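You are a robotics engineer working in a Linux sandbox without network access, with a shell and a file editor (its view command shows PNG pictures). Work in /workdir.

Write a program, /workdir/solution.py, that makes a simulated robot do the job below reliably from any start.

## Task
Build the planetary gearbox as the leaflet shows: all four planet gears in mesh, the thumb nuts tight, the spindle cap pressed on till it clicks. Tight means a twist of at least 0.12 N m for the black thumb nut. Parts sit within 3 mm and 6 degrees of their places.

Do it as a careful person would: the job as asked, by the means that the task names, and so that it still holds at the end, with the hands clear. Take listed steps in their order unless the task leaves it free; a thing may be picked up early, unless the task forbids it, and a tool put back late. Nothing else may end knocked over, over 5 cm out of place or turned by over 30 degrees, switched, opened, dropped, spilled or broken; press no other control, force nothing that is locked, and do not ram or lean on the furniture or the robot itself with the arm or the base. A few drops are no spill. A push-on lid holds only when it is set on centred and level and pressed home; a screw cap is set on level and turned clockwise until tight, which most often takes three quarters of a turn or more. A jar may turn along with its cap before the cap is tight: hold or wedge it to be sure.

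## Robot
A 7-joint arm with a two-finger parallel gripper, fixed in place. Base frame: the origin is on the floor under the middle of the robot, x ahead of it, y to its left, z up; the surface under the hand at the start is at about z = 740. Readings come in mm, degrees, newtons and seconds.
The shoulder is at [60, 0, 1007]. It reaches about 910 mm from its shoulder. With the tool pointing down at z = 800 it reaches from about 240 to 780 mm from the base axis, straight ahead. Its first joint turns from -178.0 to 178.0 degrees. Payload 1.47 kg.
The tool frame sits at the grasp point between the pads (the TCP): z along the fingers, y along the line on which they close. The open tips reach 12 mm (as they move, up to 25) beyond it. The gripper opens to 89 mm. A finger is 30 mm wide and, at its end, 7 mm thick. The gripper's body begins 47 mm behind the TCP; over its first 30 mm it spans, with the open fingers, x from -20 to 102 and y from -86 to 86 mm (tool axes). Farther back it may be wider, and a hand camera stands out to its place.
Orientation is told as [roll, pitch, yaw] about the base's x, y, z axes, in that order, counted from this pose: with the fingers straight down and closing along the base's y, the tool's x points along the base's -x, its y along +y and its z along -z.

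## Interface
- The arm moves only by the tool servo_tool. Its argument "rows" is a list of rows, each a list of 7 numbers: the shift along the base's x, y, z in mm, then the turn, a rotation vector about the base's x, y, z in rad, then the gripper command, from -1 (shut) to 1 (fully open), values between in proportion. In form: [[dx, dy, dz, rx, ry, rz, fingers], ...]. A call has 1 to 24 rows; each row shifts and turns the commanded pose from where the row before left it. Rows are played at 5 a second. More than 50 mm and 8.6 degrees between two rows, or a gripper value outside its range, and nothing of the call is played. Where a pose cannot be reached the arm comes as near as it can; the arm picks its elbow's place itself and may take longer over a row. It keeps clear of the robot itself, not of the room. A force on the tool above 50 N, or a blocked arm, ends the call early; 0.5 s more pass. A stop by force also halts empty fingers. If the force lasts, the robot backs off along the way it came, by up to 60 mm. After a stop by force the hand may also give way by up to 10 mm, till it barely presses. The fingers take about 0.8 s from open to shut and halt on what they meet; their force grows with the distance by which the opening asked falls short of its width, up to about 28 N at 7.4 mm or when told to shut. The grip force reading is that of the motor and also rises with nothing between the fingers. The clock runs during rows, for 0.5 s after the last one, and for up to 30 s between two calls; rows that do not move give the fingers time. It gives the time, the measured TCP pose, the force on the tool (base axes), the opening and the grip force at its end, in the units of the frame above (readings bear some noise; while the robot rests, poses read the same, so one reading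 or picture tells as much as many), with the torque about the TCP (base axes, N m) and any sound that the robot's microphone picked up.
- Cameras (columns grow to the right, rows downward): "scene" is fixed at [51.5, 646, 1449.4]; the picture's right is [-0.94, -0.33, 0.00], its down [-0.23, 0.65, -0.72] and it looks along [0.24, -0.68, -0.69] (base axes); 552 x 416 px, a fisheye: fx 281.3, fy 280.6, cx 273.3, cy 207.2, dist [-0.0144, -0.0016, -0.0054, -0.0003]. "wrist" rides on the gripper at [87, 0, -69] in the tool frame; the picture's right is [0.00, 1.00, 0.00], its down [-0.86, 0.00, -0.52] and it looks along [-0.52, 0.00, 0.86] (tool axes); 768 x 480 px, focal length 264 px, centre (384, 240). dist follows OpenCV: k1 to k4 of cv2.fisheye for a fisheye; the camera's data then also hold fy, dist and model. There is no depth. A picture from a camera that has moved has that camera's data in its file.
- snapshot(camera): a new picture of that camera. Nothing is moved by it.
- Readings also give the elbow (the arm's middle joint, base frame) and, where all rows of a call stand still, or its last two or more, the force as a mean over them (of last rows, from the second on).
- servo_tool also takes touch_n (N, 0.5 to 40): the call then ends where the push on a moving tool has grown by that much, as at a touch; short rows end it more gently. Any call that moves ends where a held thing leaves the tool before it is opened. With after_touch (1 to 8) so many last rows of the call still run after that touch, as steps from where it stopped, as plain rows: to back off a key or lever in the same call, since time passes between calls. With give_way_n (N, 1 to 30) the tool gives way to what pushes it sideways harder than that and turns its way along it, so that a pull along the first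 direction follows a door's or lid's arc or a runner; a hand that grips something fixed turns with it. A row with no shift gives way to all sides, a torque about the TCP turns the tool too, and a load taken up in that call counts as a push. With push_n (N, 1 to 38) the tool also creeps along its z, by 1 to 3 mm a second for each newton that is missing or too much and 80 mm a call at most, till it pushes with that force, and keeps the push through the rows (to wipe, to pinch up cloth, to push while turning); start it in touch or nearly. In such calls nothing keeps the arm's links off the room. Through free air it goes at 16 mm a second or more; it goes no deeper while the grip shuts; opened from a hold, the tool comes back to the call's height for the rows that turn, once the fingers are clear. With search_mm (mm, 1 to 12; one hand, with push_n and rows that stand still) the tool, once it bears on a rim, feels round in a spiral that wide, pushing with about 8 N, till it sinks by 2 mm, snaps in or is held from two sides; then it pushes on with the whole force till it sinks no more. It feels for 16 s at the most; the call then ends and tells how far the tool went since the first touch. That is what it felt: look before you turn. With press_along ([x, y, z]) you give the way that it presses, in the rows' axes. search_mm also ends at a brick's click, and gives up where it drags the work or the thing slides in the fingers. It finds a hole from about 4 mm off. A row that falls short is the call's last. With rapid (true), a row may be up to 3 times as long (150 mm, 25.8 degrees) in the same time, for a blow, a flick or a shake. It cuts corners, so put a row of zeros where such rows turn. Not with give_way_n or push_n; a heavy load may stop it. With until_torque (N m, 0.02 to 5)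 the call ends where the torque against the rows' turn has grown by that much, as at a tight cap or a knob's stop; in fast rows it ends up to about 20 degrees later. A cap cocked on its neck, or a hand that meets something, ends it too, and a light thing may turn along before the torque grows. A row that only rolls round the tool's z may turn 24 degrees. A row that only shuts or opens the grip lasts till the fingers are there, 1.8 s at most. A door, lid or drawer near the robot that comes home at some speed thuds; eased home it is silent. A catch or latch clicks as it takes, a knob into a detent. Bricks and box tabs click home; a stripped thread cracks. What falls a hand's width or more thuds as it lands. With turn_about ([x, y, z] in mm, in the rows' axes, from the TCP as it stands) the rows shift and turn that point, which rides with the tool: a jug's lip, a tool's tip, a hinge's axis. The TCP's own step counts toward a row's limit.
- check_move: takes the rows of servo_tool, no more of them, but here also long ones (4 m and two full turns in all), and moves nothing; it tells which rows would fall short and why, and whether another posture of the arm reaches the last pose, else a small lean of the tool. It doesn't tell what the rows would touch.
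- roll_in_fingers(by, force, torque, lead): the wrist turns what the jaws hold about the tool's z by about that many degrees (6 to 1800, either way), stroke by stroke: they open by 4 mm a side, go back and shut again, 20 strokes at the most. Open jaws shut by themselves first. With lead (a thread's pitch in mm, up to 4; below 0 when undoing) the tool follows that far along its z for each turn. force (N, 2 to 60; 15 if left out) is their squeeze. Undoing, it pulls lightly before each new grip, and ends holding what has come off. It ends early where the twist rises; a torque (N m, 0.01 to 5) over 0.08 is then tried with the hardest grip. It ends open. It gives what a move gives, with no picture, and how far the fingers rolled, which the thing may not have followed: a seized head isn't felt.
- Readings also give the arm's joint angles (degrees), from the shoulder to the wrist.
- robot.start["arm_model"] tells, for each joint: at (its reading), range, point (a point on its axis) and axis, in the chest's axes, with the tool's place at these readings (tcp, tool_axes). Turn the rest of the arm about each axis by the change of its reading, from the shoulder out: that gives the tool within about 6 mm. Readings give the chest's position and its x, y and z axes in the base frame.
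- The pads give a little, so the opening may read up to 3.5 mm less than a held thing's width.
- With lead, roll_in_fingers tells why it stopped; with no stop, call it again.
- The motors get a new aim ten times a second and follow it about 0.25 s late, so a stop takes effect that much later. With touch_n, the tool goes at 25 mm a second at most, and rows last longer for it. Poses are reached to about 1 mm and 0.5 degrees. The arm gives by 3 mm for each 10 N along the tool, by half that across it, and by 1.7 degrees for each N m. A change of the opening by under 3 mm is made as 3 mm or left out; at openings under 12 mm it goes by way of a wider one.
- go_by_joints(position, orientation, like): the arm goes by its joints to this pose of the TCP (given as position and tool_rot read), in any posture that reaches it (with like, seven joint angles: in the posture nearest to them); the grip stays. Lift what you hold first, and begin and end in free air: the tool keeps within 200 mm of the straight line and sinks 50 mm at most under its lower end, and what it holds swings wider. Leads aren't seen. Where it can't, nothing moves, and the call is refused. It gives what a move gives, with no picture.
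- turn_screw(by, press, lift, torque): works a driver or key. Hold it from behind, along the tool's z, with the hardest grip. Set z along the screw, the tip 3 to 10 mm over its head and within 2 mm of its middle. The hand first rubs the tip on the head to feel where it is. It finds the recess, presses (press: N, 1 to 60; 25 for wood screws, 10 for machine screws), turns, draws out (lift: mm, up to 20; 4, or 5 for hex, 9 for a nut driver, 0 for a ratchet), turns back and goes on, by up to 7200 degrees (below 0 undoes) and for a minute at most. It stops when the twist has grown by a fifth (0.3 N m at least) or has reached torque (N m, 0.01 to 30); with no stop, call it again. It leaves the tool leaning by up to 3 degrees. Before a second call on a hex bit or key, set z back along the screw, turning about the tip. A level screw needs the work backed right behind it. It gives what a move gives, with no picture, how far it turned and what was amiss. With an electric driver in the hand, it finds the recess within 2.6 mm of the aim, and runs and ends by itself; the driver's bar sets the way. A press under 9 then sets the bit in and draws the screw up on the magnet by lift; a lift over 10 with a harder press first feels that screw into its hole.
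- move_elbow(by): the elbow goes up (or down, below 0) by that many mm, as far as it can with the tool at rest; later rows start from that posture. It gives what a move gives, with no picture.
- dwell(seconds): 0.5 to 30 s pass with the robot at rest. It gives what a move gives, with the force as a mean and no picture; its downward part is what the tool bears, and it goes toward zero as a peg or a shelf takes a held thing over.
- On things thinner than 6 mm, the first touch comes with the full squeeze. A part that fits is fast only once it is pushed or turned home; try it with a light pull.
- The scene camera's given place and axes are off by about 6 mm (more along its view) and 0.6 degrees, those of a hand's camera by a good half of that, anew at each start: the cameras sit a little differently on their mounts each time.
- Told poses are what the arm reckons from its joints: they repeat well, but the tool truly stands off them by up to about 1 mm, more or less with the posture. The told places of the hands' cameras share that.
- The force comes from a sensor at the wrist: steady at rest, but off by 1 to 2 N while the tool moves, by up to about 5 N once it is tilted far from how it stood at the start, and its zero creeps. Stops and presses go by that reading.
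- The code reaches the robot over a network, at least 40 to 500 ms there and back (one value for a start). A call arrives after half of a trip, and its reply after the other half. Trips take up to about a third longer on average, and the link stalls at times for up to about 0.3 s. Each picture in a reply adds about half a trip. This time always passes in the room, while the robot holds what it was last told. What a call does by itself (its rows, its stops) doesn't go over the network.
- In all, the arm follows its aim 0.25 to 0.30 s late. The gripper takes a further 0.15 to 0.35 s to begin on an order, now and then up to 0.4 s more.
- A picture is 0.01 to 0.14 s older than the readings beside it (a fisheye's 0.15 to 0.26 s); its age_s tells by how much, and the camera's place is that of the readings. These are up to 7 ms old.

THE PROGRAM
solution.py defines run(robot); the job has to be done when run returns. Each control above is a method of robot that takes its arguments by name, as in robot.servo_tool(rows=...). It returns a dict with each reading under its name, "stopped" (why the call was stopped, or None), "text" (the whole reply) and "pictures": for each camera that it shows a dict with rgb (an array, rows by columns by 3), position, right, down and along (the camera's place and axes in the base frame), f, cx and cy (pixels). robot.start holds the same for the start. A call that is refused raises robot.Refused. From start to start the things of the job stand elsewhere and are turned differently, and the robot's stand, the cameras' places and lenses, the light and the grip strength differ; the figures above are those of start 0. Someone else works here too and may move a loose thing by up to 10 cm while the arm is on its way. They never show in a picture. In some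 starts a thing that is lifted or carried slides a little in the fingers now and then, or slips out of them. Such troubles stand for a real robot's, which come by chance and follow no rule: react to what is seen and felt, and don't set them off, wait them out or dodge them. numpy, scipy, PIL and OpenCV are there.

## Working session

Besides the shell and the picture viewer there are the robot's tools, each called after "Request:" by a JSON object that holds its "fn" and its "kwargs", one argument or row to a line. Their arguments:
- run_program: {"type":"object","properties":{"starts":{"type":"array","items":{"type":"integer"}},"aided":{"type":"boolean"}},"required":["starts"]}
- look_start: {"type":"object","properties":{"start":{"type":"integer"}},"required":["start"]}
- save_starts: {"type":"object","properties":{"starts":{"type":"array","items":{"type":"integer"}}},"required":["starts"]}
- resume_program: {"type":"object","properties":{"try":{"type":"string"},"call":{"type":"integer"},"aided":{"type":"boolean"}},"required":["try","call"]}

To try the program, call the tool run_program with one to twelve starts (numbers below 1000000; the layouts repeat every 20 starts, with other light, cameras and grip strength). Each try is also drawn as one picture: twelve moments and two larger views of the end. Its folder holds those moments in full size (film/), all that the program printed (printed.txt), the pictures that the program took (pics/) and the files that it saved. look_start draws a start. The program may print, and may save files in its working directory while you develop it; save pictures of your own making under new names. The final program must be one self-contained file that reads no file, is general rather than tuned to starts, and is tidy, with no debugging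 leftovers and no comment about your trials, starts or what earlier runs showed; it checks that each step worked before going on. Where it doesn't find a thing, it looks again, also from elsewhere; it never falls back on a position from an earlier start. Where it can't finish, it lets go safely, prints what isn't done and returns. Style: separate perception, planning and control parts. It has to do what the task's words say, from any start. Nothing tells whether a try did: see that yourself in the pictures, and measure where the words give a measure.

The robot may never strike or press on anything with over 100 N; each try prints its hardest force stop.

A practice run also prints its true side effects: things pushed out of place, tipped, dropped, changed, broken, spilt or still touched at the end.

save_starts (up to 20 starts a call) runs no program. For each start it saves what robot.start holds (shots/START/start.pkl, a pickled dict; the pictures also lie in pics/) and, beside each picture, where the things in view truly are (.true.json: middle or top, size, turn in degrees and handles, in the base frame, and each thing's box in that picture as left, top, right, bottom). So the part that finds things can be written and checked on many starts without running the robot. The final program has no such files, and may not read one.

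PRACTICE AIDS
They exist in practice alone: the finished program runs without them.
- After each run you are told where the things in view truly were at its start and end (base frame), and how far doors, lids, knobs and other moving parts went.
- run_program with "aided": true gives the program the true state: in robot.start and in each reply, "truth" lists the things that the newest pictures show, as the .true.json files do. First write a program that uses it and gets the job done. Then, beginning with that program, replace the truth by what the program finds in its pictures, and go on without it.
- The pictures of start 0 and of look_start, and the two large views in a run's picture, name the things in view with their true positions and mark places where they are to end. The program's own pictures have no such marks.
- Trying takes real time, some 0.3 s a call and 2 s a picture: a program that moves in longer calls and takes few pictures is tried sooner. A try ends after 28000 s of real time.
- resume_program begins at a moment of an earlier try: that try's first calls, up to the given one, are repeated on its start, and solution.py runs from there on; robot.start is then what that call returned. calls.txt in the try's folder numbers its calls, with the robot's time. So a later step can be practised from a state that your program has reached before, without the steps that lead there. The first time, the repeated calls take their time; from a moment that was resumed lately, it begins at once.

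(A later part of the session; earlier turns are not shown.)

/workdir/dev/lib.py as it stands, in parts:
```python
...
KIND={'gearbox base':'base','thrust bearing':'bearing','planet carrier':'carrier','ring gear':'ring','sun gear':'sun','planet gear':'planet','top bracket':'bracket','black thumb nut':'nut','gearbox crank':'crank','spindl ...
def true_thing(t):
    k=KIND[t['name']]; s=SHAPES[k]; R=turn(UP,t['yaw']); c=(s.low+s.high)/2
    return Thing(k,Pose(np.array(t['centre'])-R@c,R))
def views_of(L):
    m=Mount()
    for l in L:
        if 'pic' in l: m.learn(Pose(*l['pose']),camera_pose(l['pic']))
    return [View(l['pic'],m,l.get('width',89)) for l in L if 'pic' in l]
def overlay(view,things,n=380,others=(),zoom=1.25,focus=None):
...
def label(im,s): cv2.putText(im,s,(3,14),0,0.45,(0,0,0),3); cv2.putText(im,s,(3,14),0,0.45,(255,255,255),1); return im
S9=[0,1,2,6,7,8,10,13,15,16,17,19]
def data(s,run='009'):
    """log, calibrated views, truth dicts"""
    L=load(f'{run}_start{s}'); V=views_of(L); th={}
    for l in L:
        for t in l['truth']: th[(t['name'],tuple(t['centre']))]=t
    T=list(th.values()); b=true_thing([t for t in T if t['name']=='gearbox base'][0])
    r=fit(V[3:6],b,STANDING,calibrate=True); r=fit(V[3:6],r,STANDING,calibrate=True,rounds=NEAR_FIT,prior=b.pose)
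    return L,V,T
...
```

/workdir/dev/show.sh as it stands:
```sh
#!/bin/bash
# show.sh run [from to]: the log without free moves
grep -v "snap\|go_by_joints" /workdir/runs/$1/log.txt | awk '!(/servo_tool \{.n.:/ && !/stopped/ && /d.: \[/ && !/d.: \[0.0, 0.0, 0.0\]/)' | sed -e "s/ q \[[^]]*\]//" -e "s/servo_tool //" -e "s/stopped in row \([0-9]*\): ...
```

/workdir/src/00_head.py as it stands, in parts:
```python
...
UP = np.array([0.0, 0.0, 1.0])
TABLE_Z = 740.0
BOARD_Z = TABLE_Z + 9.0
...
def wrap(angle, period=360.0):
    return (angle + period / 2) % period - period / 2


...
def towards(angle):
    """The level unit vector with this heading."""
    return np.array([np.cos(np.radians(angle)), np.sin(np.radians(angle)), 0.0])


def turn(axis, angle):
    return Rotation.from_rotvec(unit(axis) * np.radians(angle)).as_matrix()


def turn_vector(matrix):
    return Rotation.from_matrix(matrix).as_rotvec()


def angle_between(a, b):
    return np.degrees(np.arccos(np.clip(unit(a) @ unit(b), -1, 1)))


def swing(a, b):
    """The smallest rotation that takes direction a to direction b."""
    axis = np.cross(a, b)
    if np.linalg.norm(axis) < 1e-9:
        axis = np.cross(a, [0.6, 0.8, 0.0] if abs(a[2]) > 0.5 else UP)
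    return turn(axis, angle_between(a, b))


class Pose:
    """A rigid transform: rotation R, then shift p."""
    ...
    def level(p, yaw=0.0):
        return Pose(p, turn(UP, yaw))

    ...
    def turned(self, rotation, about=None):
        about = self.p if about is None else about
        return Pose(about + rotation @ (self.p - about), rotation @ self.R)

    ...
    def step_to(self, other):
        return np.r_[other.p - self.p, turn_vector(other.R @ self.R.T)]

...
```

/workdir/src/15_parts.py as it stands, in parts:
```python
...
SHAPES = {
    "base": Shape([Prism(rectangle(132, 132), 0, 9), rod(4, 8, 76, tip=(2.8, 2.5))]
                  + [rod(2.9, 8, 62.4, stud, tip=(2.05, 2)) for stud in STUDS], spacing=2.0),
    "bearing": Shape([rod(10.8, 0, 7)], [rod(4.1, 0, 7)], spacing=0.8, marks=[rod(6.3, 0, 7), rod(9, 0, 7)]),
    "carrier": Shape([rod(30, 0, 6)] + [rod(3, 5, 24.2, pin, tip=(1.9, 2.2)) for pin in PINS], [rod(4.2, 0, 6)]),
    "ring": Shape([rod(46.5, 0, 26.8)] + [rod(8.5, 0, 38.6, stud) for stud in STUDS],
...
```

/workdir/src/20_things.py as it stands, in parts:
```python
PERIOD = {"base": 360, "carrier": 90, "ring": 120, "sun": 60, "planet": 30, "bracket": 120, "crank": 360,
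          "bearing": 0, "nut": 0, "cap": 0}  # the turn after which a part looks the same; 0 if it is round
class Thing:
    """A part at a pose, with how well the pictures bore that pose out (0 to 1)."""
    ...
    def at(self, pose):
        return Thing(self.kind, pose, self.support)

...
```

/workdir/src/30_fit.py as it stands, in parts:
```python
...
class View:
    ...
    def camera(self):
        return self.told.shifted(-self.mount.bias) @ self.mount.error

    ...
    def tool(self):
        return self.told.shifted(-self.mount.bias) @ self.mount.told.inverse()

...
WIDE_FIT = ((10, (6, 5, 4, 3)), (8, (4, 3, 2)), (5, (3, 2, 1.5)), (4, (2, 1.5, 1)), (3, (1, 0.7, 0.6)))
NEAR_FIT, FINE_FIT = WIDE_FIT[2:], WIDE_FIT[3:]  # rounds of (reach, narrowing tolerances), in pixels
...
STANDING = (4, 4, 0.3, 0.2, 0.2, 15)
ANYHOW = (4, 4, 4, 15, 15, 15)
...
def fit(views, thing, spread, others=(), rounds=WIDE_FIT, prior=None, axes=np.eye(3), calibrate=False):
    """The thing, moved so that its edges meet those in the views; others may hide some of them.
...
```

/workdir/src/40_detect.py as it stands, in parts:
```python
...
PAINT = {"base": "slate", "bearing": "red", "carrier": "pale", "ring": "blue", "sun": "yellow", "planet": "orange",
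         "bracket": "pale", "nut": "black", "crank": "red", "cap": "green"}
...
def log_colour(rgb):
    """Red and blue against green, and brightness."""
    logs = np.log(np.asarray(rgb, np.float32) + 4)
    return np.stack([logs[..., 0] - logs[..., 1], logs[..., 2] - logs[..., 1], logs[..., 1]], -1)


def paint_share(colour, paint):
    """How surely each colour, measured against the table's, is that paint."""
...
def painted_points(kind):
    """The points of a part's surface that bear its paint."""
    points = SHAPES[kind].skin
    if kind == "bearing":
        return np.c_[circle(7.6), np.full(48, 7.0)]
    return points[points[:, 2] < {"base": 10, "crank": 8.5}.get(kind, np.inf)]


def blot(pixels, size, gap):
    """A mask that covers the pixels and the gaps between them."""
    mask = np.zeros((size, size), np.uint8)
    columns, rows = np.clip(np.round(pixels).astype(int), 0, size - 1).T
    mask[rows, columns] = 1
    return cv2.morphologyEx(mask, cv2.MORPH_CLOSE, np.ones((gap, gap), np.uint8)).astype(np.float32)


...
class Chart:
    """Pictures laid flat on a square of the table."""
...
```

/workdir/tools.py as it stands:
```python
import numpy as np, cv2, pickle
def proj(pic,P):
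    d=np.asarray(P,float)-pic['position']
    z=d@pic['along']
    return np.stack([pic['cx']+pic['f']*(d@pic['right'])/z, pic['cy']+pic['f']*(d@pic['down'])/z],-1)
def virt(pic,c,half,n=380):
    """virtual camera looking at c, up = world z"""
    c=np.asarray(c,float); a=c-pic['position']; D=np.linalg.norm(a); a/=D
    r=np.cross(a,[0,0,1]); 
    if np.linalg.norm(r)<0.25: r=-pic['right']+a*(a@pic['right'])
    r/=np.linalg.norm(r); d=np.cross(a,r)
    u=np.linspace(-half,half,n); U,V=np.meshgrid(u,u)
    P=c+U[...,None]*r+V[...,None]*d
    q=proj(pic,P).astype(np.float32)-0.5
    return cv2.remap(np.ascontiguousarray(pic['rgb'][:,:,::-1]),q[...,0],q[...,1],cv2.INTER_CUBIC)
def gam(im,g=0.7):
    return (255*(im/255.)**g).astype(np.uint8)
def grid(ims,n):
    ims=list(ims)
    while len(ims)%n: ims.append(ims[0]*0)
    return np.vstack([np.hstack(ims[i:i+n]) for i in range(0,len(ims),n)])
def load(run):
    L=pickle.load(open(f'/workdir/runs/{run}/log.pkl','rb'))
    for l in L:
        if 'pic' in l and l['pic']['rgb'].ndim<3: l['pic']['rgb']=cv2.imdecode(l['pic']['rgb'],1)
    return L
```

```bash
cd /workdir; cat > src/45_locate.py <<'EOF'


class Cutout:
    """The signs for and against a paint around a spot, redrawn as a view would show them head-on."""

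    def __init__(self, view, spot, reach, cell, paint, table_colour, others):
        self.eye, self.half = view.camera.p, int(reach / cell)
        self.axes = swing(view.camera.axis, spot - self.eye) @ view.camera.R
        self.focal = np.linalg.norm(spot - self.eye) / cell
        steps = np.arange(-self.half, self.half + 1) * cell
        pixels = view.pixels(spot + np.stack(np.meshgrid(steps, steps), -1) @ self.axes[:, :2].T).astype(np.float32)
        colours = log_colour(cv2.remap(view.smooth, pixels, None, cv2.INTER_LINEAR)) - table_colour
        seen = cv2.remap(view.unmasked, pixels, None, cv2.INTER_NEAREST)
        for thing in others:
            seen *= 1 - blot(self.pixels(thing.skin), len(steps), int(4.5 / cell) | 1)
        self.signs = ((2 * paint_share(colours, paint) - 1) * seen).astype(np.float32)

    def pixels(self, points):
        local = (points - self.eye) @ self.axes
        return local[..., :2] / np.maximum(local[..., 2:], 1) * self.focal + self.half


def attitudes(kind):
    """Ways in which a part may lie, close enough together for one of them to match its outline."""
    tumbles = SHAPES[kind].radius < 20
    yaws = range(0, {"base": 90, "ring": 120, "bracket": 120, "crank": 360}.get(kind, 1), 8)
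    for tilt in (0, 15, 30, 45, 60, 75, 90, 105, 125, 150, 180) if tumbles else (0,) if kind == "base" else (0, 13):
        count = int((20 if tumbles else 25) * np.sin(np.radians(tilt))) + 1
        for side in np.arange(count) * 360 / count:
            yield from (turn(towards(side), tilt) @ turn(UP, yaw) for yaw in yaws)


def outline_matches(views, kind, spot, others, table_colour, highest_foot):
    """(share of the outline that is filled, pose) for the ways a part may lie near a spot, the best first."""
    shape = SHAPES[kind]
    centre = painted_points(kind).mean(0)
    points = painted_points(kind) - centre
    extent = np.linalg.norm(points, axis=1).max()
    cell = max(0.9, extent / 22)
    middle = np.r_[spot[:2], (TABLE_Z + highest_foot) / 2 + centre[2]]
    heights = np.arange(TABLE_Z, highest_foot + extent + 2, 2.0)
    steps = np.arange(-24, 24.1, 1.5)
    places = np.stack(np.meshgrid(heights, middle[0] + steps, middle[1] + steps, indexing="ij"), -1)[..., [1, 2, 0]]
    cutouts = [Cutout(view, middle, extent + 45, cell, PAINT[kind], table_colour, others) for view in views]
    lookups = [np.clip(np.round(cut.pixels(places)).astype(int), 0, 2 * cut.half) for cut in cutouts]
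    half, matches = int(1.2 * extent / cell) + 2, []
    for rotation in attitudes(kind):
        feet = heights + ((shape.corners - centre) @ rotation[2]).min()
        levels = np.flatnonzero((feet > TABLE_Z - 2) & (feet < highest_foot + 2))
        score, area = 0, 0
        for cut, lookup in zip(cutouts, lookups):
            stencil = blot(cut.pixels(middle + points @ rotation.T) - cut.half + half, 2 * half + 1, 3)
            score += cv2.filter2D(cut.signs, -1, stencil)[lookup[levels, ..., 1], lookup[levels, ..., 0]]
            area += stencil.sum()
        best = np.unravel_index(score.argmax(), score.shape)
        matches.append((score[best], score[best] / area, Pose(places[levels][best] - rotation @ centre, rotation)))
    return [match[1:] for match in sorted(matches, key=lambda match: -match[0])]


def best_turned(views, thing, spread, others, rounds=NEAR_FIT):
    """The best fit among the turns of a part about its axis that its outline does not tell apart."""
    yaws = {"base": range(0, 360, 90), "carrier": range(0, 90, 11), "sun": range(0, 60, 10), "planet": (0, 10, 20)}
    starts = [thing.at(thing.pose @ Pose.level((0, 0, 0), yaw)) for yaw in yaws.get(thing.kind, (0,))]
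    return max((fit(views, start, spread, others, rounds) for start in starts), key=lambda found: found.support)


def locate(views, kind, spot, others, table_colour, highest_foot=BOARD_Z + 9):
    """The part of this kind that lies near a spot, in whatever way; None if the views do not bear one out."""
    matches = outline_matches(views, kind, spot, others, table_colour, highest_foot)
    starts = []
    for filled, pose in matches:
        if len(starts) < 4 and filled > 0.1 and all(angle_between(pose.axis, start.axis) > 12 for start in starts):
            starts.append(pose)
    starts += [pose for filled, pose in matches if pose.tilt < 1 and filled > 0.1][:all(s.tilt > 1 for s in starts)]
    fits = [fit(views, Thing(kind, start), ANYHOW, others, WIDE_FIT[1:4]) for start in starts]
    if not fits:
        return None
    best = max(fits, key=lambda found: found.support + 0.03 * (found.pose.tilt < 4))
    best = best_turned(views, best, ANYHOW, others)
    best.filled = matches[0][0]
    return best
EOF
python - <<'EOF'
import re
s=open('/workdir/src/40_detect.py').read()
s=s.replace('''    columns, rows = np.clip(np.round(pixels).astype(int), 0, size - 1).T
    mask[rows, columns] = 1
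''','''    cells = np.round(pixels).astype(int)
    columns, rows = cells[np.all((cells >= 0) & (cells < size), axis=1)].T
    mask[rows, columns] = 1
''')
open('/workdir/src/40_detect.py','w').write(s)
EOF
cat > tmp/t6.py <<'EOF'
exec(open('/workdir/dev/lib.py').read())
ims=[]
for s in map(int,sys.argv[2:]):
    L,V,T=data(s); C=Chart(V[:3],(430,0),600,6.0); out=[]; t0=time.time()
    for i,l in enumerate(L):
        if 'tag' in l and (i-6)%2==0:
            k,spot=l['tag']; t1=time.time(); r=locate(V[i:i+2],k,spot,[],C.table_colour)
            t=min([t for t in T if KIND.get(t['name'])==k],key=lambda t:np.linalg.norm(t['centre']-spot))
            if r is None: out.append(f'{k} NONE'); continue
            P=r.pose(r.shape.corners); c=r.pose((r.shape.low+r.shape.high)/2); e=np.linalg.norm(c-t['centre']); tt=t.get('tilt',0); ey=wrap(r.pose.yaw-t['yaw'],PERIOD[k] or 1)
            bad=e>2 or abs(r.pose.tilt-tt)>3 or r.support<0.5 or (tt<3 and abs(ey)>2.5)
            if bad or tt>3: out.append(f"{'!!' if bad else ''}{k} e{e:.1f} tilt{r.pose.tilt:.0f}/{tt:.0f} y{ey:.0f} s{r.support:.2f} f{r.filled:.2f}")
            if bad: ims.append(label(np.hstack([overlay(v,[r],170,zoom=1.5) for v in V[i:i+2]]),f'{s} {k} {r.support:.2f}'))
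    print(s,round(time.time()-t0),'; '.join(out),flush=True)
if ims: cv2.imwrite(sys.argv[1],grid(ims[:24],4))
EOF
python - <<'EOF'
exec(open('/workdir/dev/lib.py').read())
L=load('009_start7'); print([t for t in L[1]['truth'] if 'planet gear' in t['name']][:2])
EOF
(timeout 550 python tmp/t6.py tmp/a.png 0 1 2 6 7 8 > tmp/o1.txt 2>&1 &  timeout 550 python tmp/t6.py tmp/b.png 10 13 15 16 17 19 > tmp/o2.txt 2>&1; wait); cat tmp/o1.txt tmp/o2.txt
```

```text
[{'name': 'planet gear', 'centre': [347.0, 280.0, 757.0], 'size': [28.0, 28.0, 23.0], 'yaw': 82.0, 'tilt': 32, 'foot_top_z': [739.0, 775.0]}, {'name': 'planet gear', 'centre': [313.0, 159.0, 760.0], 'size': [28.0, 28.0, 23.0], 'yaw': -116.0, 'tilt': 0, 'foot_top_z': [749.0, 772.0]}]
0 7 !!cap e2.6 tilt1/0 y0 s0.73 f0.65; !!bracket e23.4 tilt1/0 y-0 s0.73 f0.26; !!planet e2.2 tilt23/23 y-1 s0.68 f0.83; !!planet e4.1 tilt9/26 y-1 s0.45 f0.76; !!bearing e2.3 tilt2/0 y0 s0.78 f1.00; !!planet e2.7 tilt1/0 y0 s0.69 f0.81; !!ring e2.3 tilt0/0 y-0 s0.76 f0.63; !!planet e2.0 tilt1/0 y1 s0.71 f0.82
1 7 planet e1.7 tilt28/27 y-3 s0.73 f0.70; !!cap e2.2 tilt1/0 y0 s0.77 f0.67; !!bracket e23.8 tilt0/0 y-0 s0.78 f0.24; nut e1.5 tilt46/46 y-0 s0.77 f0.87; ring e1.2 tilt9/9 y-0 s0.78 f0.63
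2 7 !!bracket e23.6 tilt0/0 y-0 s0.75 f0.39; ring e0.6 tilt9/9 y1 s0.78 f0.57; planet e1.7 tilt28/28 y-2 s0.73 f0.77
6 7 !!planet e2.4 tilt1/0 y0 s0.72 f0.61; !!bracket e22.4 tilt0/0 y0 s0.75 f0.46; !!ring e14.7 tilt0/0 y0 s0.79 f0.50; !!planet e2.1 tilt0/0 y-0 s0.72 f0.79
7 7 nut e0.3 tilt49/50 y0 s0.66 f0.86; !!cap e2.2 tilt0/0 y0 s0.77 f0.72; planet e1.6 tilt125/125 y7 s0.74 f0.80; !!bracket e23.0 tilt1/0 y0 s0.77 f0.36; carrier e1.0 tilt16/15 y0 s0.78 f0.89; !!ring e13.2 tilt6/6 y-0 s0.79 f0.53; planet e1.1 tilt32/32 y2 s0.74 f0.76
8 7 !!cap e2.1 tilt2/0 y0 s0.69 f0.67; !!nut e2.4 tilt7/90 y0 s0.39 f0.74; !!bracket e22.7 tilt1/0 y-0 s0.67 f0.35; planet e0.7 tilt29/30 y-2 s0.63 f0.84; !!ring e14.2 tilt0/0 y-1 s0.71 f0.56
10 7 nut e0.6 tilt15/14 y0 s0.69 f0.92; !!cap e2.1 tilt0/0 y-0 s0.76 f0.71; planet e1.7 tilt125/125 y-6 s0.73 f0.81; !!bracket e23.2 tilt0/0 y0 s0.77 f0.35; !!planet e2.1 tilt0/0 y-0 s0.76 f0.80; carrier e1.2 tilt17/17 y0 s0.76 f0.83
13 7 planet e0.9 tilt26/25 y3 s0.57 f0.71; !!bracket e23.2 tilt0/0 y-0 s0.68 f0.37; !!nut e0.4 tilt4/0 y-0 s0.67 f0.91; !!ring e13.7 tilt7/7 y-0 s0.72 f0.54; planet e0.8 tilt32/33 y5 s0.65 f0.79
15 7 !!planet e4.8 tilt5/25 y13 s0.34 f0.82; nut e0.6 tilt55/55 y-0 s0.58 f0.76; !!bracket e23.2 tilt0/0 y0 s0.70 f0.48; planet e1.5 tilt27/27 y-2 s0.58 f0.82; !!planet e2.6 tilt33/23 y2 s0.43 f0.80; sun e1.3 tilt103/103 y-19 s0.57 f0.60
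16 7 !!bracket e23.4 tilt0/0 y-0 s0.75 f0.40; !!ring e13.5 tilt7/7 y-0 s0.77 f0.53; !!planet e2.1 tilt1/0 y-1 s0.71 f0.61
17 7 !!cap e2.1 tilt1/0 y0 s0.73 f0.64; !!bracket e22.9 tilt0/0 y0 s0.77 f0.44; !!planet e2.0 tilt0/0 y-0 s0.73 f0.76; planet e1.1 tilt29/30 y0 s0.72 f0.82; carrier e1.3 tilt11/11 y-0 s0.75 f0.84; !!ring e13.9 tilt0/0 y-0 s0.77 f0.59; planet e1.2 tilt28/29 y4 s0.71 f0.81
19 7 !!nut e1.5 tilt46/46 y-0 s0.50 f0.87; !!nut e1.3 tilt15/0 y0 s0.61 f0.85; !!nut e1.2 tilt13/0 y-0 s0.64 f0.89; !!bracket e22.9 tilt3/0 y-1 s0.57 f0.22; !!planet e2.0 tilt2/0 y1 s0.61 f0.75; !!crank e2.3 tilt1/0 y-2 s0.61 f0.65; !!bearing e1.7 tilt18/0 y-0 s0.67 f0.98; !!sun e1.7 tilt1/0 y4 s0.59 f0.73; !!carrier e2.0 tilt1/0 y-1 s0.65 f0.51; !!planet e2.1 tilt90/90 y13 s0.65 f0.76; !!ring e14.3 tilt1/0 y-2 s0.59 f0.63
```

```bash
cd /workdir; cat > tmp/t6.py <<'EOF'
exec(open('/workdir/dev/lib.py').read())
ims=[]
for s in map(int,sys.argv[2:]):
    L,V,T=data(s); C=Chart(V[:3],(430,0),600,6.0); out=[]; t0=time.time(); E=[]; F=[]
    for i,l in enumerate(L):
        if 'tag' in l and (i-6)%2==0:
            k,spot=l['tag']; t1=time.time(); r=locate(V[i:i+2],k,spot,[],C.table_colour)
            t=min([t for t in T if KIND.get(t['name'])==k],key=lambda t:np.linalg.norm(t['centre']-spot))
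            if r is None: out.append(f'{k} NONE'); continue
            tt=t.get('tilt',0); ey=wrap(r.pose.yaw-t['yaw'],PERIOD[k] or 1)
            ez=r.foot-t['foot_top_z'][0]; ev=r.middle-t['centre'] if k not in('ring','bracket','crank') else np.zeros(3)
            if tt<1 and k not in('ring','bracket','crank'): E.append([*ev[:2],ez])
            bad=np.linalg.norm(ev[:2])>2.5 or abs(ez)>2 or abs(r.pose.tilt-tt)>3 or r.support<0.5 or (tt<3 and abs(ey)>2.5)
            if bad: out.append(f"{k} e{ev[:2].round(1)} z{ez:.1f} tilt{r.pose.tilt:.0f}/{tt:.0f} y{ey:.0f} s{r.support:.2f} f{r.filled:.2f}")
            if bad: ims.append(label(np.hstack([overlay(v,[r],170,zoom=1.5) for v in V[i:i+2]]),f'{s} {k} {r.support:.2f}'))
    print(s,round(time.time()-t0),np.mean(E,0),'; '.join(out),flush=True)
pickle.dump(ims,open(sys.argv[1],'wb'))
EOF
cat > tmp/r6.sh <<'EOF'
cd /workdir; (timeout 550 python tmp/t6.py tmp/a.pk 0 1 2 6 7 8 > tmp/o1.txt 2>&1 &  timeout 550 python tmp/t6.py tmp/b.pk 10 13 15 16 17 19 > tmp/o2.txt 2>&1; wait); cat tmp/o1.txt tmp/o2.txt
python -c "
from tools import *
ims=pickle.load(open('tmp/a.pk','rb'))+pickle.load(open('tmp/b.pk','rb'))
if ims: cv2.imwrite('tmp/a.png',grid(ims[:24],4))"
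EOF
bash tmp/r6.sh
```

```text
0 7 [0.31 0.41 1.44] planet e[0.2 1.1] z3.1 tilt23/23 y-1 s0.68 f0.83; planet e[ 2.  -0.9] z8.1 tilt9/26 y-1 s0.45 f0.76
1 7 [-0.03  0.08  0.95] planet e[-0.4  0.5] z2.9 tilt28/27 y-3 s0.73 f0.70; nut e[-0.2 -0.3] z8.7 tilt46/46 y-0 s0.77 f0.87; ring e[0. 0.] z5.4 tilt9/9 y-0 s0.78 f0.63
2 7 [ 0.6  -0.37  0.73] planet e[ 1.  -0.3] z2.9 tilt28/28 y-2 s0.73 f0.77
6 7 [0.3  0.88 0.56] 
7 7 [ 0.78 -0.11  0.78] nut e[-0.1  0.2] z8.1 tilt49/50 y0 s0.66 f0.86; planet e[ 1.1 -0.3] z8.6 tilt125/125 y7 s0.74 f0.80; carrier e[ 0.9 -0.1] z2.7 tilt16/15 y0 s0.78 f0.89; ring e[0. 0.] z2.6 tilt6/6 y-0 s0.79 f0.53
8 7 [0.08 0.21 0.79] nut e[ 1.8 -0.7] z7.6 tilt7/90 y0 s0.39 f0.74; planet e[0.3 0.1] z3.0 tilt29/30 y-2 s0.63 f0.84
10 7 [ 0.52 -0.57  0.78] nut e[-0.2 -0.2] z3.0 tilt15/14 y0 s0.69 f0.92; planet e[ 0. -1.] z8.9 tilt125/125 y-6 s0.73 f0.81; carrier e[ 0.2 -0.2] z2.8 tilt17/17 y0 s0.76 f0.83
13 7 [0.22 0.34 0.36] planet e[ 0.5 -0.1] z3.6 tilt26/25 y3 s0.57 f0.71; nut e[-0.1 -0.3] z-0.2 tilt4/0 y-0 s0.67 f0.91; planet e[0.2 0.2] z3.7 tilt32/33 y5 s0.65 f0.79
15 7 [ 0.17 -0.05  0.57] planet e[1.9 0.2] z7.9 tilt5/25 y13 s0.34 f0.82; nut e[-0.4  0.2] z4.6 tilt55/55 y-0 s0.58 f0.76; planet e[ 0.2 -0.2] z3.2 tilt27/27 y-2 s0.58 f0.82; planet e[-0.8 -0.4] z-3.4 tilt33/23 y2 s0.43 f0.80; sun e[0.2 0.1] z12.2 tilt103/103 y-19 s0.57 f0.60
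16 7 [0.48 0.14 0.45] ring e[0. 0.] z3.1 tilt7/7 y-0 s0.77 f0.53
17 7 [0.26 0.44 1.14] planet e[-0.6  0.5] z4.2 tilt28/29 y4 s0.71 f0.81
19 7 [ 0.07  0.48 -0.18] nut e[-1.4 -0.2] z6.8 tilt46/46 y-0 s0.50 f0.87; nut e[-1.2 -0.2] z-1.3 tilt15/0 y0 s0.61 f0.85; nut e[-0.8 -0.7] z-0.7 tilt13/0 y-0 s0.64 f0.89; bracket e[0. 0.] z-2.0 tilt3/0 y-1 s0.57 f0.22; bearing e[0.6 0.5] z-2.1 tilt18/0 y-0 s0.67 f0.98; sun e[0.3 0.5] z1.2 tilt1/0 y4 s0.59 f0.73
```

View /workdir/tmp/a.png

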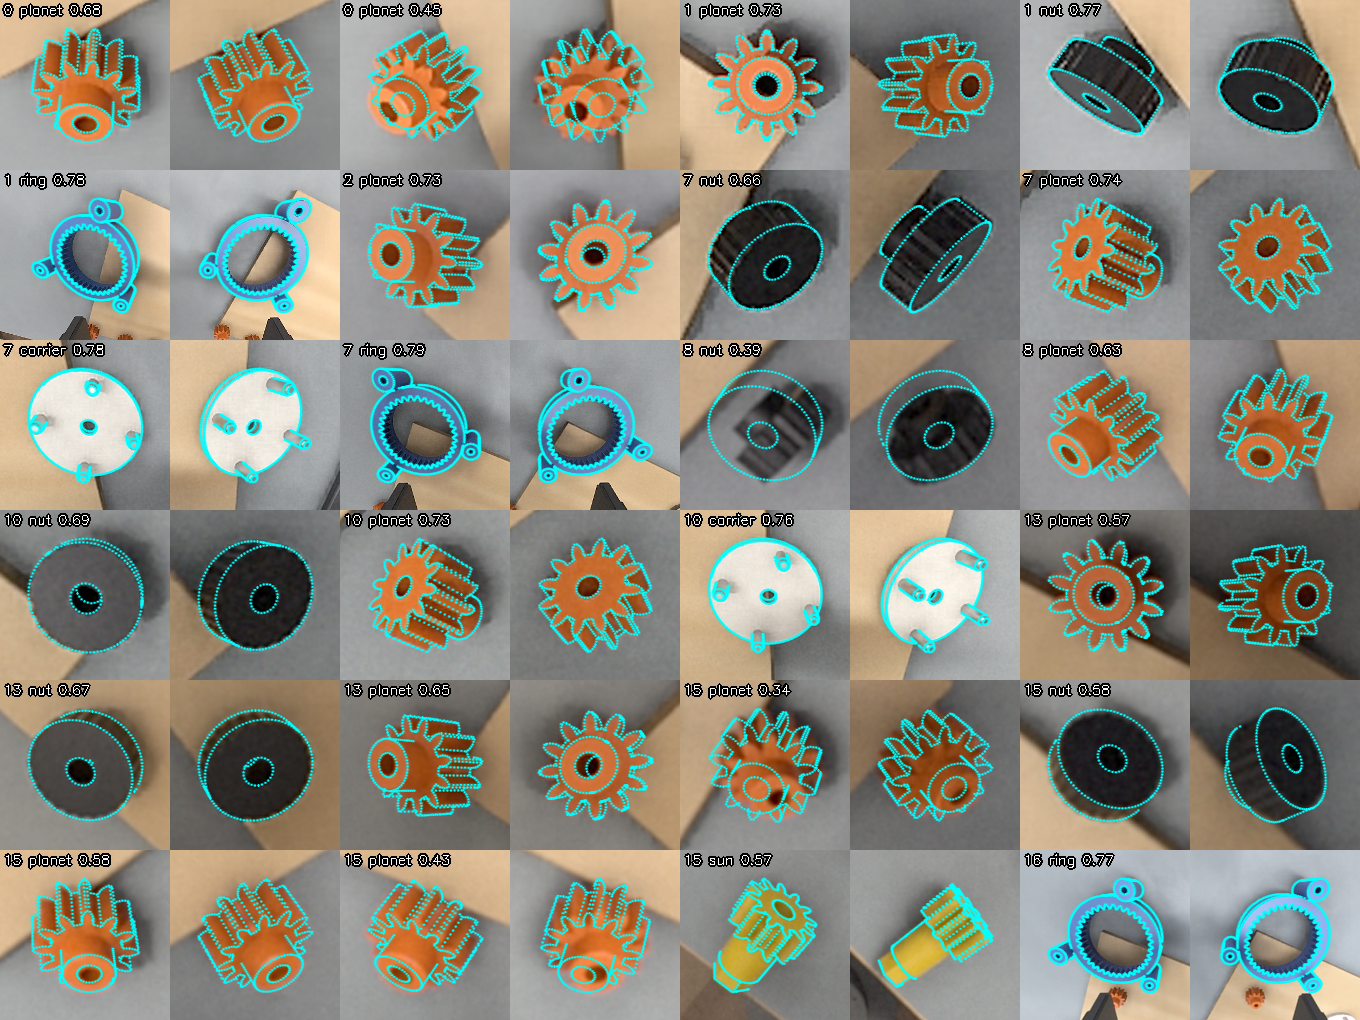

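```bash
cd /workdir; python - <<'EOF'
s=open('src/45_locate.py').read()
i=s.index('def locate(')
s=s[:i]+'''def stood_level(thing):
    """A part set level on the nearest of the heights that parts stand at."""
    floors = np.array([TABLE_Z, BOARD_Z] + [BOARD_Z + 7] * (thing.kind == "bearing"))
    pose = thing.pose.turned(swing(thing.pose.axis, UP), thing.middle)
    floor = floors[np.abs(floors - pose.p[2]).argmin()]
    return thing.at(Pose([*pose.p[:2], floor if abs(floor - pose.p[2]) < 4 else pose.p[2]], pose.R))


def locate(views, kind, spot, others, table_colour, highest_foot=BOARD_Z + 9):
    """The part of this kind that lies near a spot, in whatever way; None if the views do not bear one out."""
    matches = [match for match in outline_matches(views, kind, spot, others, table_colour, highest_foot) if match[0] > 0.05]
    if not matches:
        return None
    tried, best = [], Thing(kind, Pose())
    for _, pose in matches:
        if len(tried) >= (3 if best.support > 0.62 else 24):
            break
        if all(angle_between(pose.axis, axis) > 12 for axis in tried):
            tried.append(pose.axis)
            found = fit(views, Thing(kind, pose), ANYHOW, others, WIDE_FIT[1:4])
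            if found.support > best.support - 0.1:
                best = max(best, best_turned(views, found, ANYHOW, others), key=lambda thing: thing.support)
    level = [Thing(kind, pose) for _, pose in matches if pose.tilt < 1][:1] + [best] * int(best.pose.tilt < 20)
    for start in level:
        found = best_turned(views, fit(views, stood_level(start), STANDING, others, WIDE_FIT[1:4]), STANDING, others)
        found.alt = (best.support, best.pose.tilt)
        if found.support > best.support - 0.05 * (best.pose.tilt > 1):
            best = found
    best.filled = matches[0][0]
    return best
'''
open('src/45_locate.py','w').write(s)
s=open('tmp/t6.py').read()
s=s.replace("or abs(ez)>2 ","or (tt<1 and abs(ez)>2) ")
open('tmp/t6.py','w').write(s)
EOF
bash tmp/r6.sh
```

```text
0 11 [0.25 0.42 1.45] 
1 10 [-0.05  0.06  1.01] 
2 13 [ 0.59 -0.35  0.76] 
6 11 [0.28 0.9  0.61] 
7 11 [ 0.77 -0.07  0.8 ] 
8 13 [0.09 0.21 0.85] 
10 10 [ 0.49 -0.56  0.81] 
13 14 [0.25 0.38 0.46] 
15 15 [ 0.15 -0.03  0.68] 
16 11 [0.46 0.15 0.49] 
17 14 [0.23 0.45 1.14] 
19 24 [ 0.01  0.57 -0.6 ] nut e[-1.3 -0.3] z-1.5 tilt17/0 y0 s0.61 f0.85; nut e[-0.8 -0.8] z-0.7 tilt14/0 y-0 s0.64 f0.89
```

View /workdir/tmp/a.png

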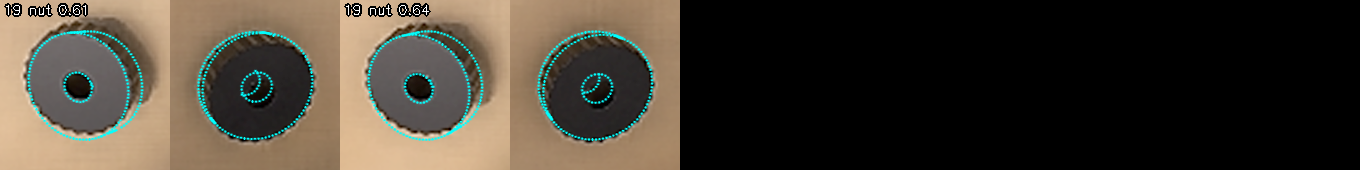

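```bash
cd /workdir; cat > tmp/t7.py <<'EOF'
exec(open('/workdir/dev/lib.py').read())
ims=[]
for s in S9:
    L=load(f'009_start{s}'); V=views_of(L); b=true_thing([t for l in L for t in l['truth'] if t['name']=='gearbox base'][0]); m=V[0].mount
    r=fit(V[3:6],b,STANDING,calibrate=True); r=fit(V[3:6],r,STANDING,calibrate=True,rounds=NEAR_FIT,prior=b.pose)
    print(s,round(r.support,2),b.pose.step_to(r.pose)[:3],m.error.p,np.degrees(turn_vector(m.error.R)),'bias',m.bias,'f',V[0].focal,V[0].centre, b.pose.p[2])
    if s==19: ims=[overlay(v,[r],440) for v in V[3:6]]
cv2.imwrite('tmp/a.png',grid(ims,3))
EOF
python tmp/t7.py
```

```text
0 0.75 [-0.37 -0.34  0.03] [3.07 1.57 0.55] [ 0.42  0.35 -0.17] bias [0.8  0.59 0.1 ] f 264.5 [383.5 239.5] 740.0
1 0.78 [-0.83 -0.36 -0.01] [-0.11 -2.52 -2.42] [-0.2  -0.13 -0.1 ] bias [-0.41  1.13 -0.02] f 264.5 [383.5 239.5] 740.0
2 0.76 [ 0.71 -0.32 -0.01] [-2.92  3.07  1.5 ] [-0.13  0.26  0.18] bias [-1.08  0.78  0.01] f 264.5 [383.5 239.5] 740.0
6 0.72 [-0.34  0.52  0.  ] [1.09 0.14 1.79] [ 0.15 -0.03  0.1 ] bias [-0.71  0.6  -0.05] f 264.5 [383.5 239.5] 740.0
7 0.77 [ 0.25 -0.78  0.01] [ 0.06 -3.04 -2.16] [-0.21 -0.12  0.19] bias [0.27 0.9  0.07] f 264.5 [383.5 239.5] 740.0
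8 0.71 [-0.42  0.64  0.08] [ 0.81 -3.83  4.5 ] [-0.33  0.   -0.05] bias [ 0.83 -0.23  0.01] f 264.5 [383.5 239.5] 740.0
10 0.74 [-0.   -0.53  0.02] [-2.02  0.02  1.44] [-0.04 -0.33 -0.12] bias [ 0.78 -0.79  0.04] f 264.5 [383.5 239.5] 740.0
13 0.69 [ 0.33 -0.23  0.02] [-0.14 -1.7  -0.07] [-0.12 -0.29  0.07] bias [0.55 0.93 0.05] f 264.5 [383.5 239.5] 740.0
15 0.68 [-0.04 -0.91 -0.05] [ 1.24  3.73 -3.92] [ 0.01  0.56 -0.32] bias [-0.98  0.59  0.08] f 264.5 [383.5 239.5] 740.0
16 0.73 [ 0.16 -0.06 -0.04] [-0.59 -3.38 -6.16] [-0.03 -0.31 -0.22] bias [-0.69 -0.46 -0.02] f 264.5 [383.5 239.5] 740.0
17 0.7 [-0.16  0.28  0.  ] [ 2.36 -1.26  0.79] [0.   0.06 0.34] bias [ 1.09 -0.47 -0.07] f 264.5 [383.5 239.5] 740.0
19 0.77 [-0.54  0.02  0.02] [-2.14  1.52  4.71] [-0.02 -0.48  0.59] bias [1.38 0.25 0.07] f 264.5 [383.5 239.5] 740.0
```

View /workdir/tmp/a.png

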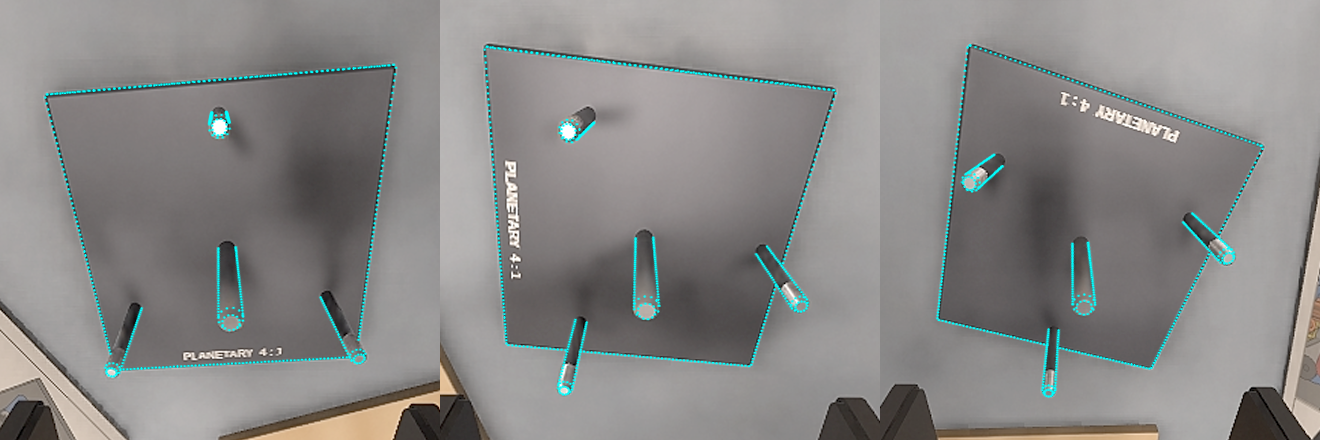

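```bash
cd /workdir; python - <<'EOF'
s=open('dev/lib.py').read()
s=s.replace("""    r=fit(V[3:6],b,STANDING,calibrate=True); r=fit(V[3:6],r,STANDING,calibrate=True,rounds=NEAR_FIT,prior=b.pose)
    return""","""    W=V[3:6]+sorted(V[6:],key=lambda v:np.linalg.norm(v.tool.p-b.middle))[:3]
    r=fit(V[3:6],b,STANDING,calibrate=True); r=fit(W,r,STANDING,calibrate=True,prior=b.pose); r=fit(W,r,STANDING,calibrate=True,rounds=NEAR_FIT,prior=b.pose)
    if 'V' in sys.argv[0]: print(s,round(r.support,2),b.pose.step_to(r.pose)[:3],V[0].mount.error.p,np.degrees(turn_vector(V[0].mount.error.R)),[int(np.linalg.norm((v.tool.p-b.middle)[:2])) for v in W])
    return""")
open('dev/lib.py','w').write(s)
EOF
cat > tmp/V.py <<'EOF'
exec(open('/workdir/dev/lib.py').read())
for s in S9: data(s)
EOF
python tmp/V.py; bash tmp/r6.sh
```

```text
0 0.72 [-0.54 -0.02  0.03] [3.17 0.78 2.92] [0.16 0.24 0.17] [19, 19, 19, 95, 102, 111]
1 0.76 [-0.86 -0.29 -0.04] [-0.26 -2.11 -1.06] [-0.   -0.08 -0.13] [19, 19, 18, 46, 77, 86]
2 0.74 [ 0.59 -0.4   0.  ] [-2.74  2.84  2.84] [-0.14  0.18  0.37] [19, 20, 18, 105, 118, 121]
6 0.72 [-0.37  0.46  0.06] [0.96 0.04 2.67] [0.14 0.01 0.18] [19, 19, 20, 106, 108, 139]
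7 0.74 [ 0.17 -0.55  0.01] [ 0.2  -2.85 -1.02] [-0.12 -0.2   0.36] [19, 21, 19, 46, 73, 110]
8 0.69 [-0.39  0.66  0.14] [ 0.7  -3.63  5.9 ] [-0.24  0.08 -0.27] [19, 19, 20, 59, 78, 125]
10 0.71 [ 0.03 -0.66 -0.05] [-1.3   0.31  2.53] [ 0.1  -0.55 -0.1 ] [19, 18, 19, 69, 80, 117]
13 0.68 [ 0.29 -0.17  0.02] [-0.18 -1.63  1.01] [-0.08 -0.24 -0.08] [18, 20, 19, 49, 114, 131]
15 0.66 [-0.13 -0.96 -0.04] [ 1.78  3.6  -2.42] [ 0.03  0.36 -0.19] [19, 19, 21, 109, 137, 144]
16 0.71 [ 0.18 -0.12 -0.  ] [-0.78 -3.37 -5.28] [-0.01 -0.27 -0.24] [20, 19, 19, 49, 139, 141]
17 0.72 [-0.09  0.    0.12] [ 2.04 -1.83  2.88] [-0.16  0.19  0.3 ] [19, 20, 20, 70, 74, 86]
19 0.75 [-0.34  0.29  0.04] [-3.39  1.26  6.36] [-0.06  0.09 -0.35] [19, 19, 19, 171, 175, 180]
0 13 [-0.58 -0.19 -0.6 ] 
1 11 [-0.38 -0.22 -0.07] 
2 15 [ 0.22 -0.64 -0.43] 
6 13 [ 0.    0.71 -0.16] 
7 12 [ 0.41  0.1  -0.09] 
8 12 [-0.44  0.14 -0.25] 
10 12 [ 0.2  -0.8  -0.09] 
13 17 [-0.12  0.14 -0.33] 
15 17 [-0.27 -0.28 -0.6 ] 
16 12 [ 0.16 -0.02 -0.22] 
17 14 [-0.46 -0.08 -0.7 ] 
19 14 [ 0.02  0.09 -0.05] 
```

```bash
cd /workdir
ls runs/008_start5; W=250 dev/show.sh 008_start5 | grep -n "until_torque\|gearbox" | cut -c1-330| tail -22; echo; W=300 dev/show.sh 006_start5 | tail -12;  W=300 dev/show.sh 007_start5 | tail -32
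```

```text
calls.txt
film
film.png
log.pkl
log.txt
pics
printed.txt
solution.py
4:[442s #5] {until_torque: 0.06, n: 12, d: [0.0, 0.0, -0.8]} -> [413.4, 316.2, 828.9] [-0.2, 0.5, 81.9] F [0.3, -2.1, 1.7] T [-0.08, -0.02, 0.01] w 24.5 27.8 
8:[452s #10] {until_torque: 0.06, n: 12, d: [0.0, 0.0, -0.8]} -> [413.2, 315.1, 828.8] [-0.2, 0.5, 81.2] F [1.2, -1.1, -0.2] T [-0.01, -0.04, 0.01] w 24.5 27.5 
12:[463s #15] {until_torque: 0.06, n: 12, d: [-0.0, 0.0, -0.8]} -> [413.0, 315.2, 827.4] [0.0, -0.1, 81.6] F [2.4, -1.1, -0.3] T [-0.01, 0.0, 0.02] w 24.5 28.1 
16:[477s #20] {until_torque: 0.06, n: 24, d: [-0.0, -0.0, -0.8]} -> [413.4, 315.9, 827.3] [0.4, -0.1, 81.4] F [0.0, 0.7, -0.2] T [0.0, -0.07, 0.02] w 24.5 27.7 
20:[489s #25] {until_torque: 0.06, n: 24, d: [0.0, -0.0, -0.8]} -> [413.1, 316.0, 826.8] [0.7, 0.1, -146.2] F [0.1, -0.9, -0.3] T [-0.05, -0.04, -0.03] w 24.5 28.0 {stopped in row 14: the torque grew by the amount asked; the commanded pose is now the me
21:[489s #26] [(gearbox base, [400.0, 264.0, 778.0], -14.0, [740.0, 816.0]), (black thumb nut, [413.0, 316.0, 803.0], -139.0, [796.0, 810.0])]
23:[492s #28] {until_torque: 0.1, n: 15, d: [0.0, -0.0, -0.1]} -> [413.2, 316.0, 826.8] [0.7, 0.1, -149.8] F [-0.3, 0.2, -0.2] T [-0.04, 0.01, -0.04] w 24.5 27.5 {stopped in row 3: the torque grew by the amount asked; the commanded pose is now the measu
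25:[493s #30] [(gearbox base, [400.0, 264.0, 778.0], -14.0, [740.0, 816.0]), (black thumb nut, [413.0, 316.0, 803.0], -143.0, [796.0, 810.0])]
26:[494s #31] {until_torque: 0.1, n: 15, d: [0.0, -0.0, -0.1]} -> [413.2, 316.0, 826.8] [0.7, 0.1, -151.3] F [-0.6, 0.2, -0.3] T [-0.02, -0.07, -0.05] w 24.5 28.0 {stopped in row 3: the torque grew by the amount asked; the commanded pose is now the meas
28:[495s #33] [(gearbox base, [400.0, 264.0, 778.0], -14.0, [740.0, 816.0]), (black thumb nut, [413.0, 316.0, 803.0], -144.0, [796.0, 810.0])]
29:[497s #34] {until_torque: 0.1, n: 15, d: [0.0, -0.0, -0.1]} -> [413.2, 316.0, 826.8] [0.7, 0.1, -152.8] F [-0.5, 0.6, -0.2] T [-0.04, -0.04, -0.06] w 24.5 27.8 {stopped in row 3: the torque grew by the amount asked; the commanded pose is now the meas
31:[498s #36] [(gearbox base, [400.0, 264.0, 778.0], -14.0, [740.0, 816.0]), (black thumb nut, [413.0, 316.0, 803.0], -146.0, [796.0, 810.0])]
33:[499s #38] [(gearbox base, [400.0, 264.0, 778.0], -14.0, [740.0, 816.0]), (black thumb nut, [413.0, 316.0, 803.0], -146.0, [796.0, 810.0])]

[426s #192] {n: 2, d: [0.0, 0.0, 0.0]} -> [413.2, 316.3, 831.9] [0.8, -0.4, -133.3] F [-0.24, 0.25, -0.18] T [-0.03, -0.03, 0.01] w 43.5 0.1 
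[428s #194] built base p[399.89 261.82 739.85] yaw-13.4 tilt0.3 0.78
[428s #194] built bearing p[1.11 6.97 9.48] yaw-76.2 tilt0.3 0.0
[428s #194] built carrier p[-3.26 -0.02 15.53] yaw-177.0 tilt0.3 0.37
[428s #194] built ring p[-0.52 0.37 9.58] yaw-120.0 tilt0.2 0.74
[428s #194] built sun p[ 0.16 0.28 22.1 ] yaw-104.1 tilt0.3 0.74
[428s #194] built planet p[-23.73 1.62 22.15] yaw-38.0 tilt0.2 0.42
[428s #194] built planet p[ -2.09 -20.75 22. ] yaw-37.5 tilt0.3 0.06
[428s #194] built planet p[24.18 1.89 22.65] yaw-112.0 tilt0.3 0.71
[428s #194] built planet p[-2.45 23.98 22.39] yaw-51.7 tilt0.3 0.61
[428s #194] built bracket p[-0.23 0.49 48.41] yaw-120.1 tilt0.2 0.77
[428s #194] built nut p[-0.79 53.45 57.2 ] yaw58.6 tilt0.3 0.62
[588s #57] built base p[400.53 263.8 740.27] yaw-13.4 tilt0.1 0.8
[588s #57] built bearing p[ 0.64 -0.66 9.73] yaw-75.6 tilt0.1 0.0
[588s #57] built carrier p[-0.94 0.61 16.25] yaw-173.6 tilt0.1 0.71
[588s #57] built ring p[-0.81 -0.16 9.35] yaw-120.1 tilt0.1 0.79
[588s #57] built sun p[ 0.26 -0.06 22.35] yaw-106.0 tilt0.1 0.63
[588s #57] built planet p[-1.41 23.59 22.52] yaw-52.4 tilt0.1 0.64
[588s #57] built planet p[ 0.89 -24.84 22.83] yaw-52.2 tilt0.1 0.74
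[588s #57] built planet p[-24.55 -1.32 22.8 ] yaw-52.2 tilt0.1 0.75
[588s #57] built planet p[24.05 1.18 22.66] yaw-111.7 tilt0.1 0.72
[588s #57] built bracket p[-0.45 -0.16 48.28] yaw-120.4 tilt0.1 0.73
[588s #57] built nut p[ 1.23 54.13 58.7 ] yaw63.1 tilt0.1 0.79
[588s #57] built crank p[ 0.39 0.38 55.55] yaw12.3 tilt0.5 0.6
[588s #57] built cap p[ 0.38 0.2 67. ] yaw-0.0 tilt0.1 0.71
[592s #59] {n: 2, d: [0.0, 0.0, 0.0]} -> [400.3, 263.8, 870.5] [-0.1, 0.1, -142.1] F [-0.1, 0.13, -0.33] T [-0.01, 0.01, 0.01] w 0.0 22.8 
[594s #60] {touch_n: 3, n: 7, d: [0.2, -0.1, -29.2]} -> [400.7, 264.2, 845.3] [-0.1, 0.0, -142.1] F [-0.5, -0.1, 0.6] T [-0.04, 0.03, 0.0] w 0.0 22.1 TOUCH
[596s #62] {touch_n: 10, n: 9, d: [0.0, 0.0, -15.0]} -> [400.8, 264.3, 845.3] [-0.1, 0.0, -142.1] F [-0.7, -0.2, 0.6] T [-0.03, 0.02, 0.01] w 0.0 21.9 TOUCH
[596s #62] allow a turn about the tools z of: [170.0, -180.0]
chest position: [0.1, 0.1, 1007.0]
chest axes: [[1.0, 0.0, 0.0], [0.0, 1.0, 0.0], [0.0, 0.0, 1.0]]
TOUCH r4
[598s #63] {touch_n: 20, n: 9, d: [0.0, 0.0, -15.0]} -> [401.1, 264.4, 845.2] [-0.1, 0.0, -142.1] F [-0.5, -0.1, 0.6] T [-0.02, -0.03, 0.0] w 0.0 22.1 TOUCH
[598s #63] allow a turn about the tools z of: [170.0, -180.0]
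chest position: [0.1, 0.1, 1007.0]
chest axes: [[1.0, 0.0, 0.0], [0.0, 1.0, 0.0], [0.0, 0.0, 1.0]]
TOUCH r6
[600s #64] {touch_n: 35, n: 9, d: [0.0, 0.0, -15.0]} -> [401.9, 265.4, 845.4] [-0.1, 0.0, -142.1] F [-1.3, -0.7, 2.8] T [-0.06, 0.03, 0.01] w 0.0 22.1 TOUCH
[600s #64] a turn about the tools z of: [170.0, -180.0]
chest position: [0.1, 0.1, 1007.0]
chest axes: [[1.0, 0.0, 0.0001], [0.0, 1.0, 0.0], [-0.0001, 0.0, 1.0]]
TOUCH r9
[604s #66] {n: 2, d: [0.0, 0.0, 0.0]} -> [401.7, 265.4, 884.8] [-0.1, 0.1, -142.1] F [-0.19, 0.3, -0.28] T [-0.04, -0.03, 0.0] w 59.5 0.1 
[604s #67] [(gearbox base, [401.0, 264.0, 778.0], -14.0, [740.0, 816.0]), (thrust bearing, [401.0, 264.0, 753.0], -89.0, [750.0, 757.0]), (planet carrier, [401.0, 264.0, 769.0], 170.0, [757.0, 781.0]), (ring gear, [406.0, 258.0, 769.0], -134.0, [750.0, 789.0]), (sun gear, [400.0, 264.0, 784.0], -121
```

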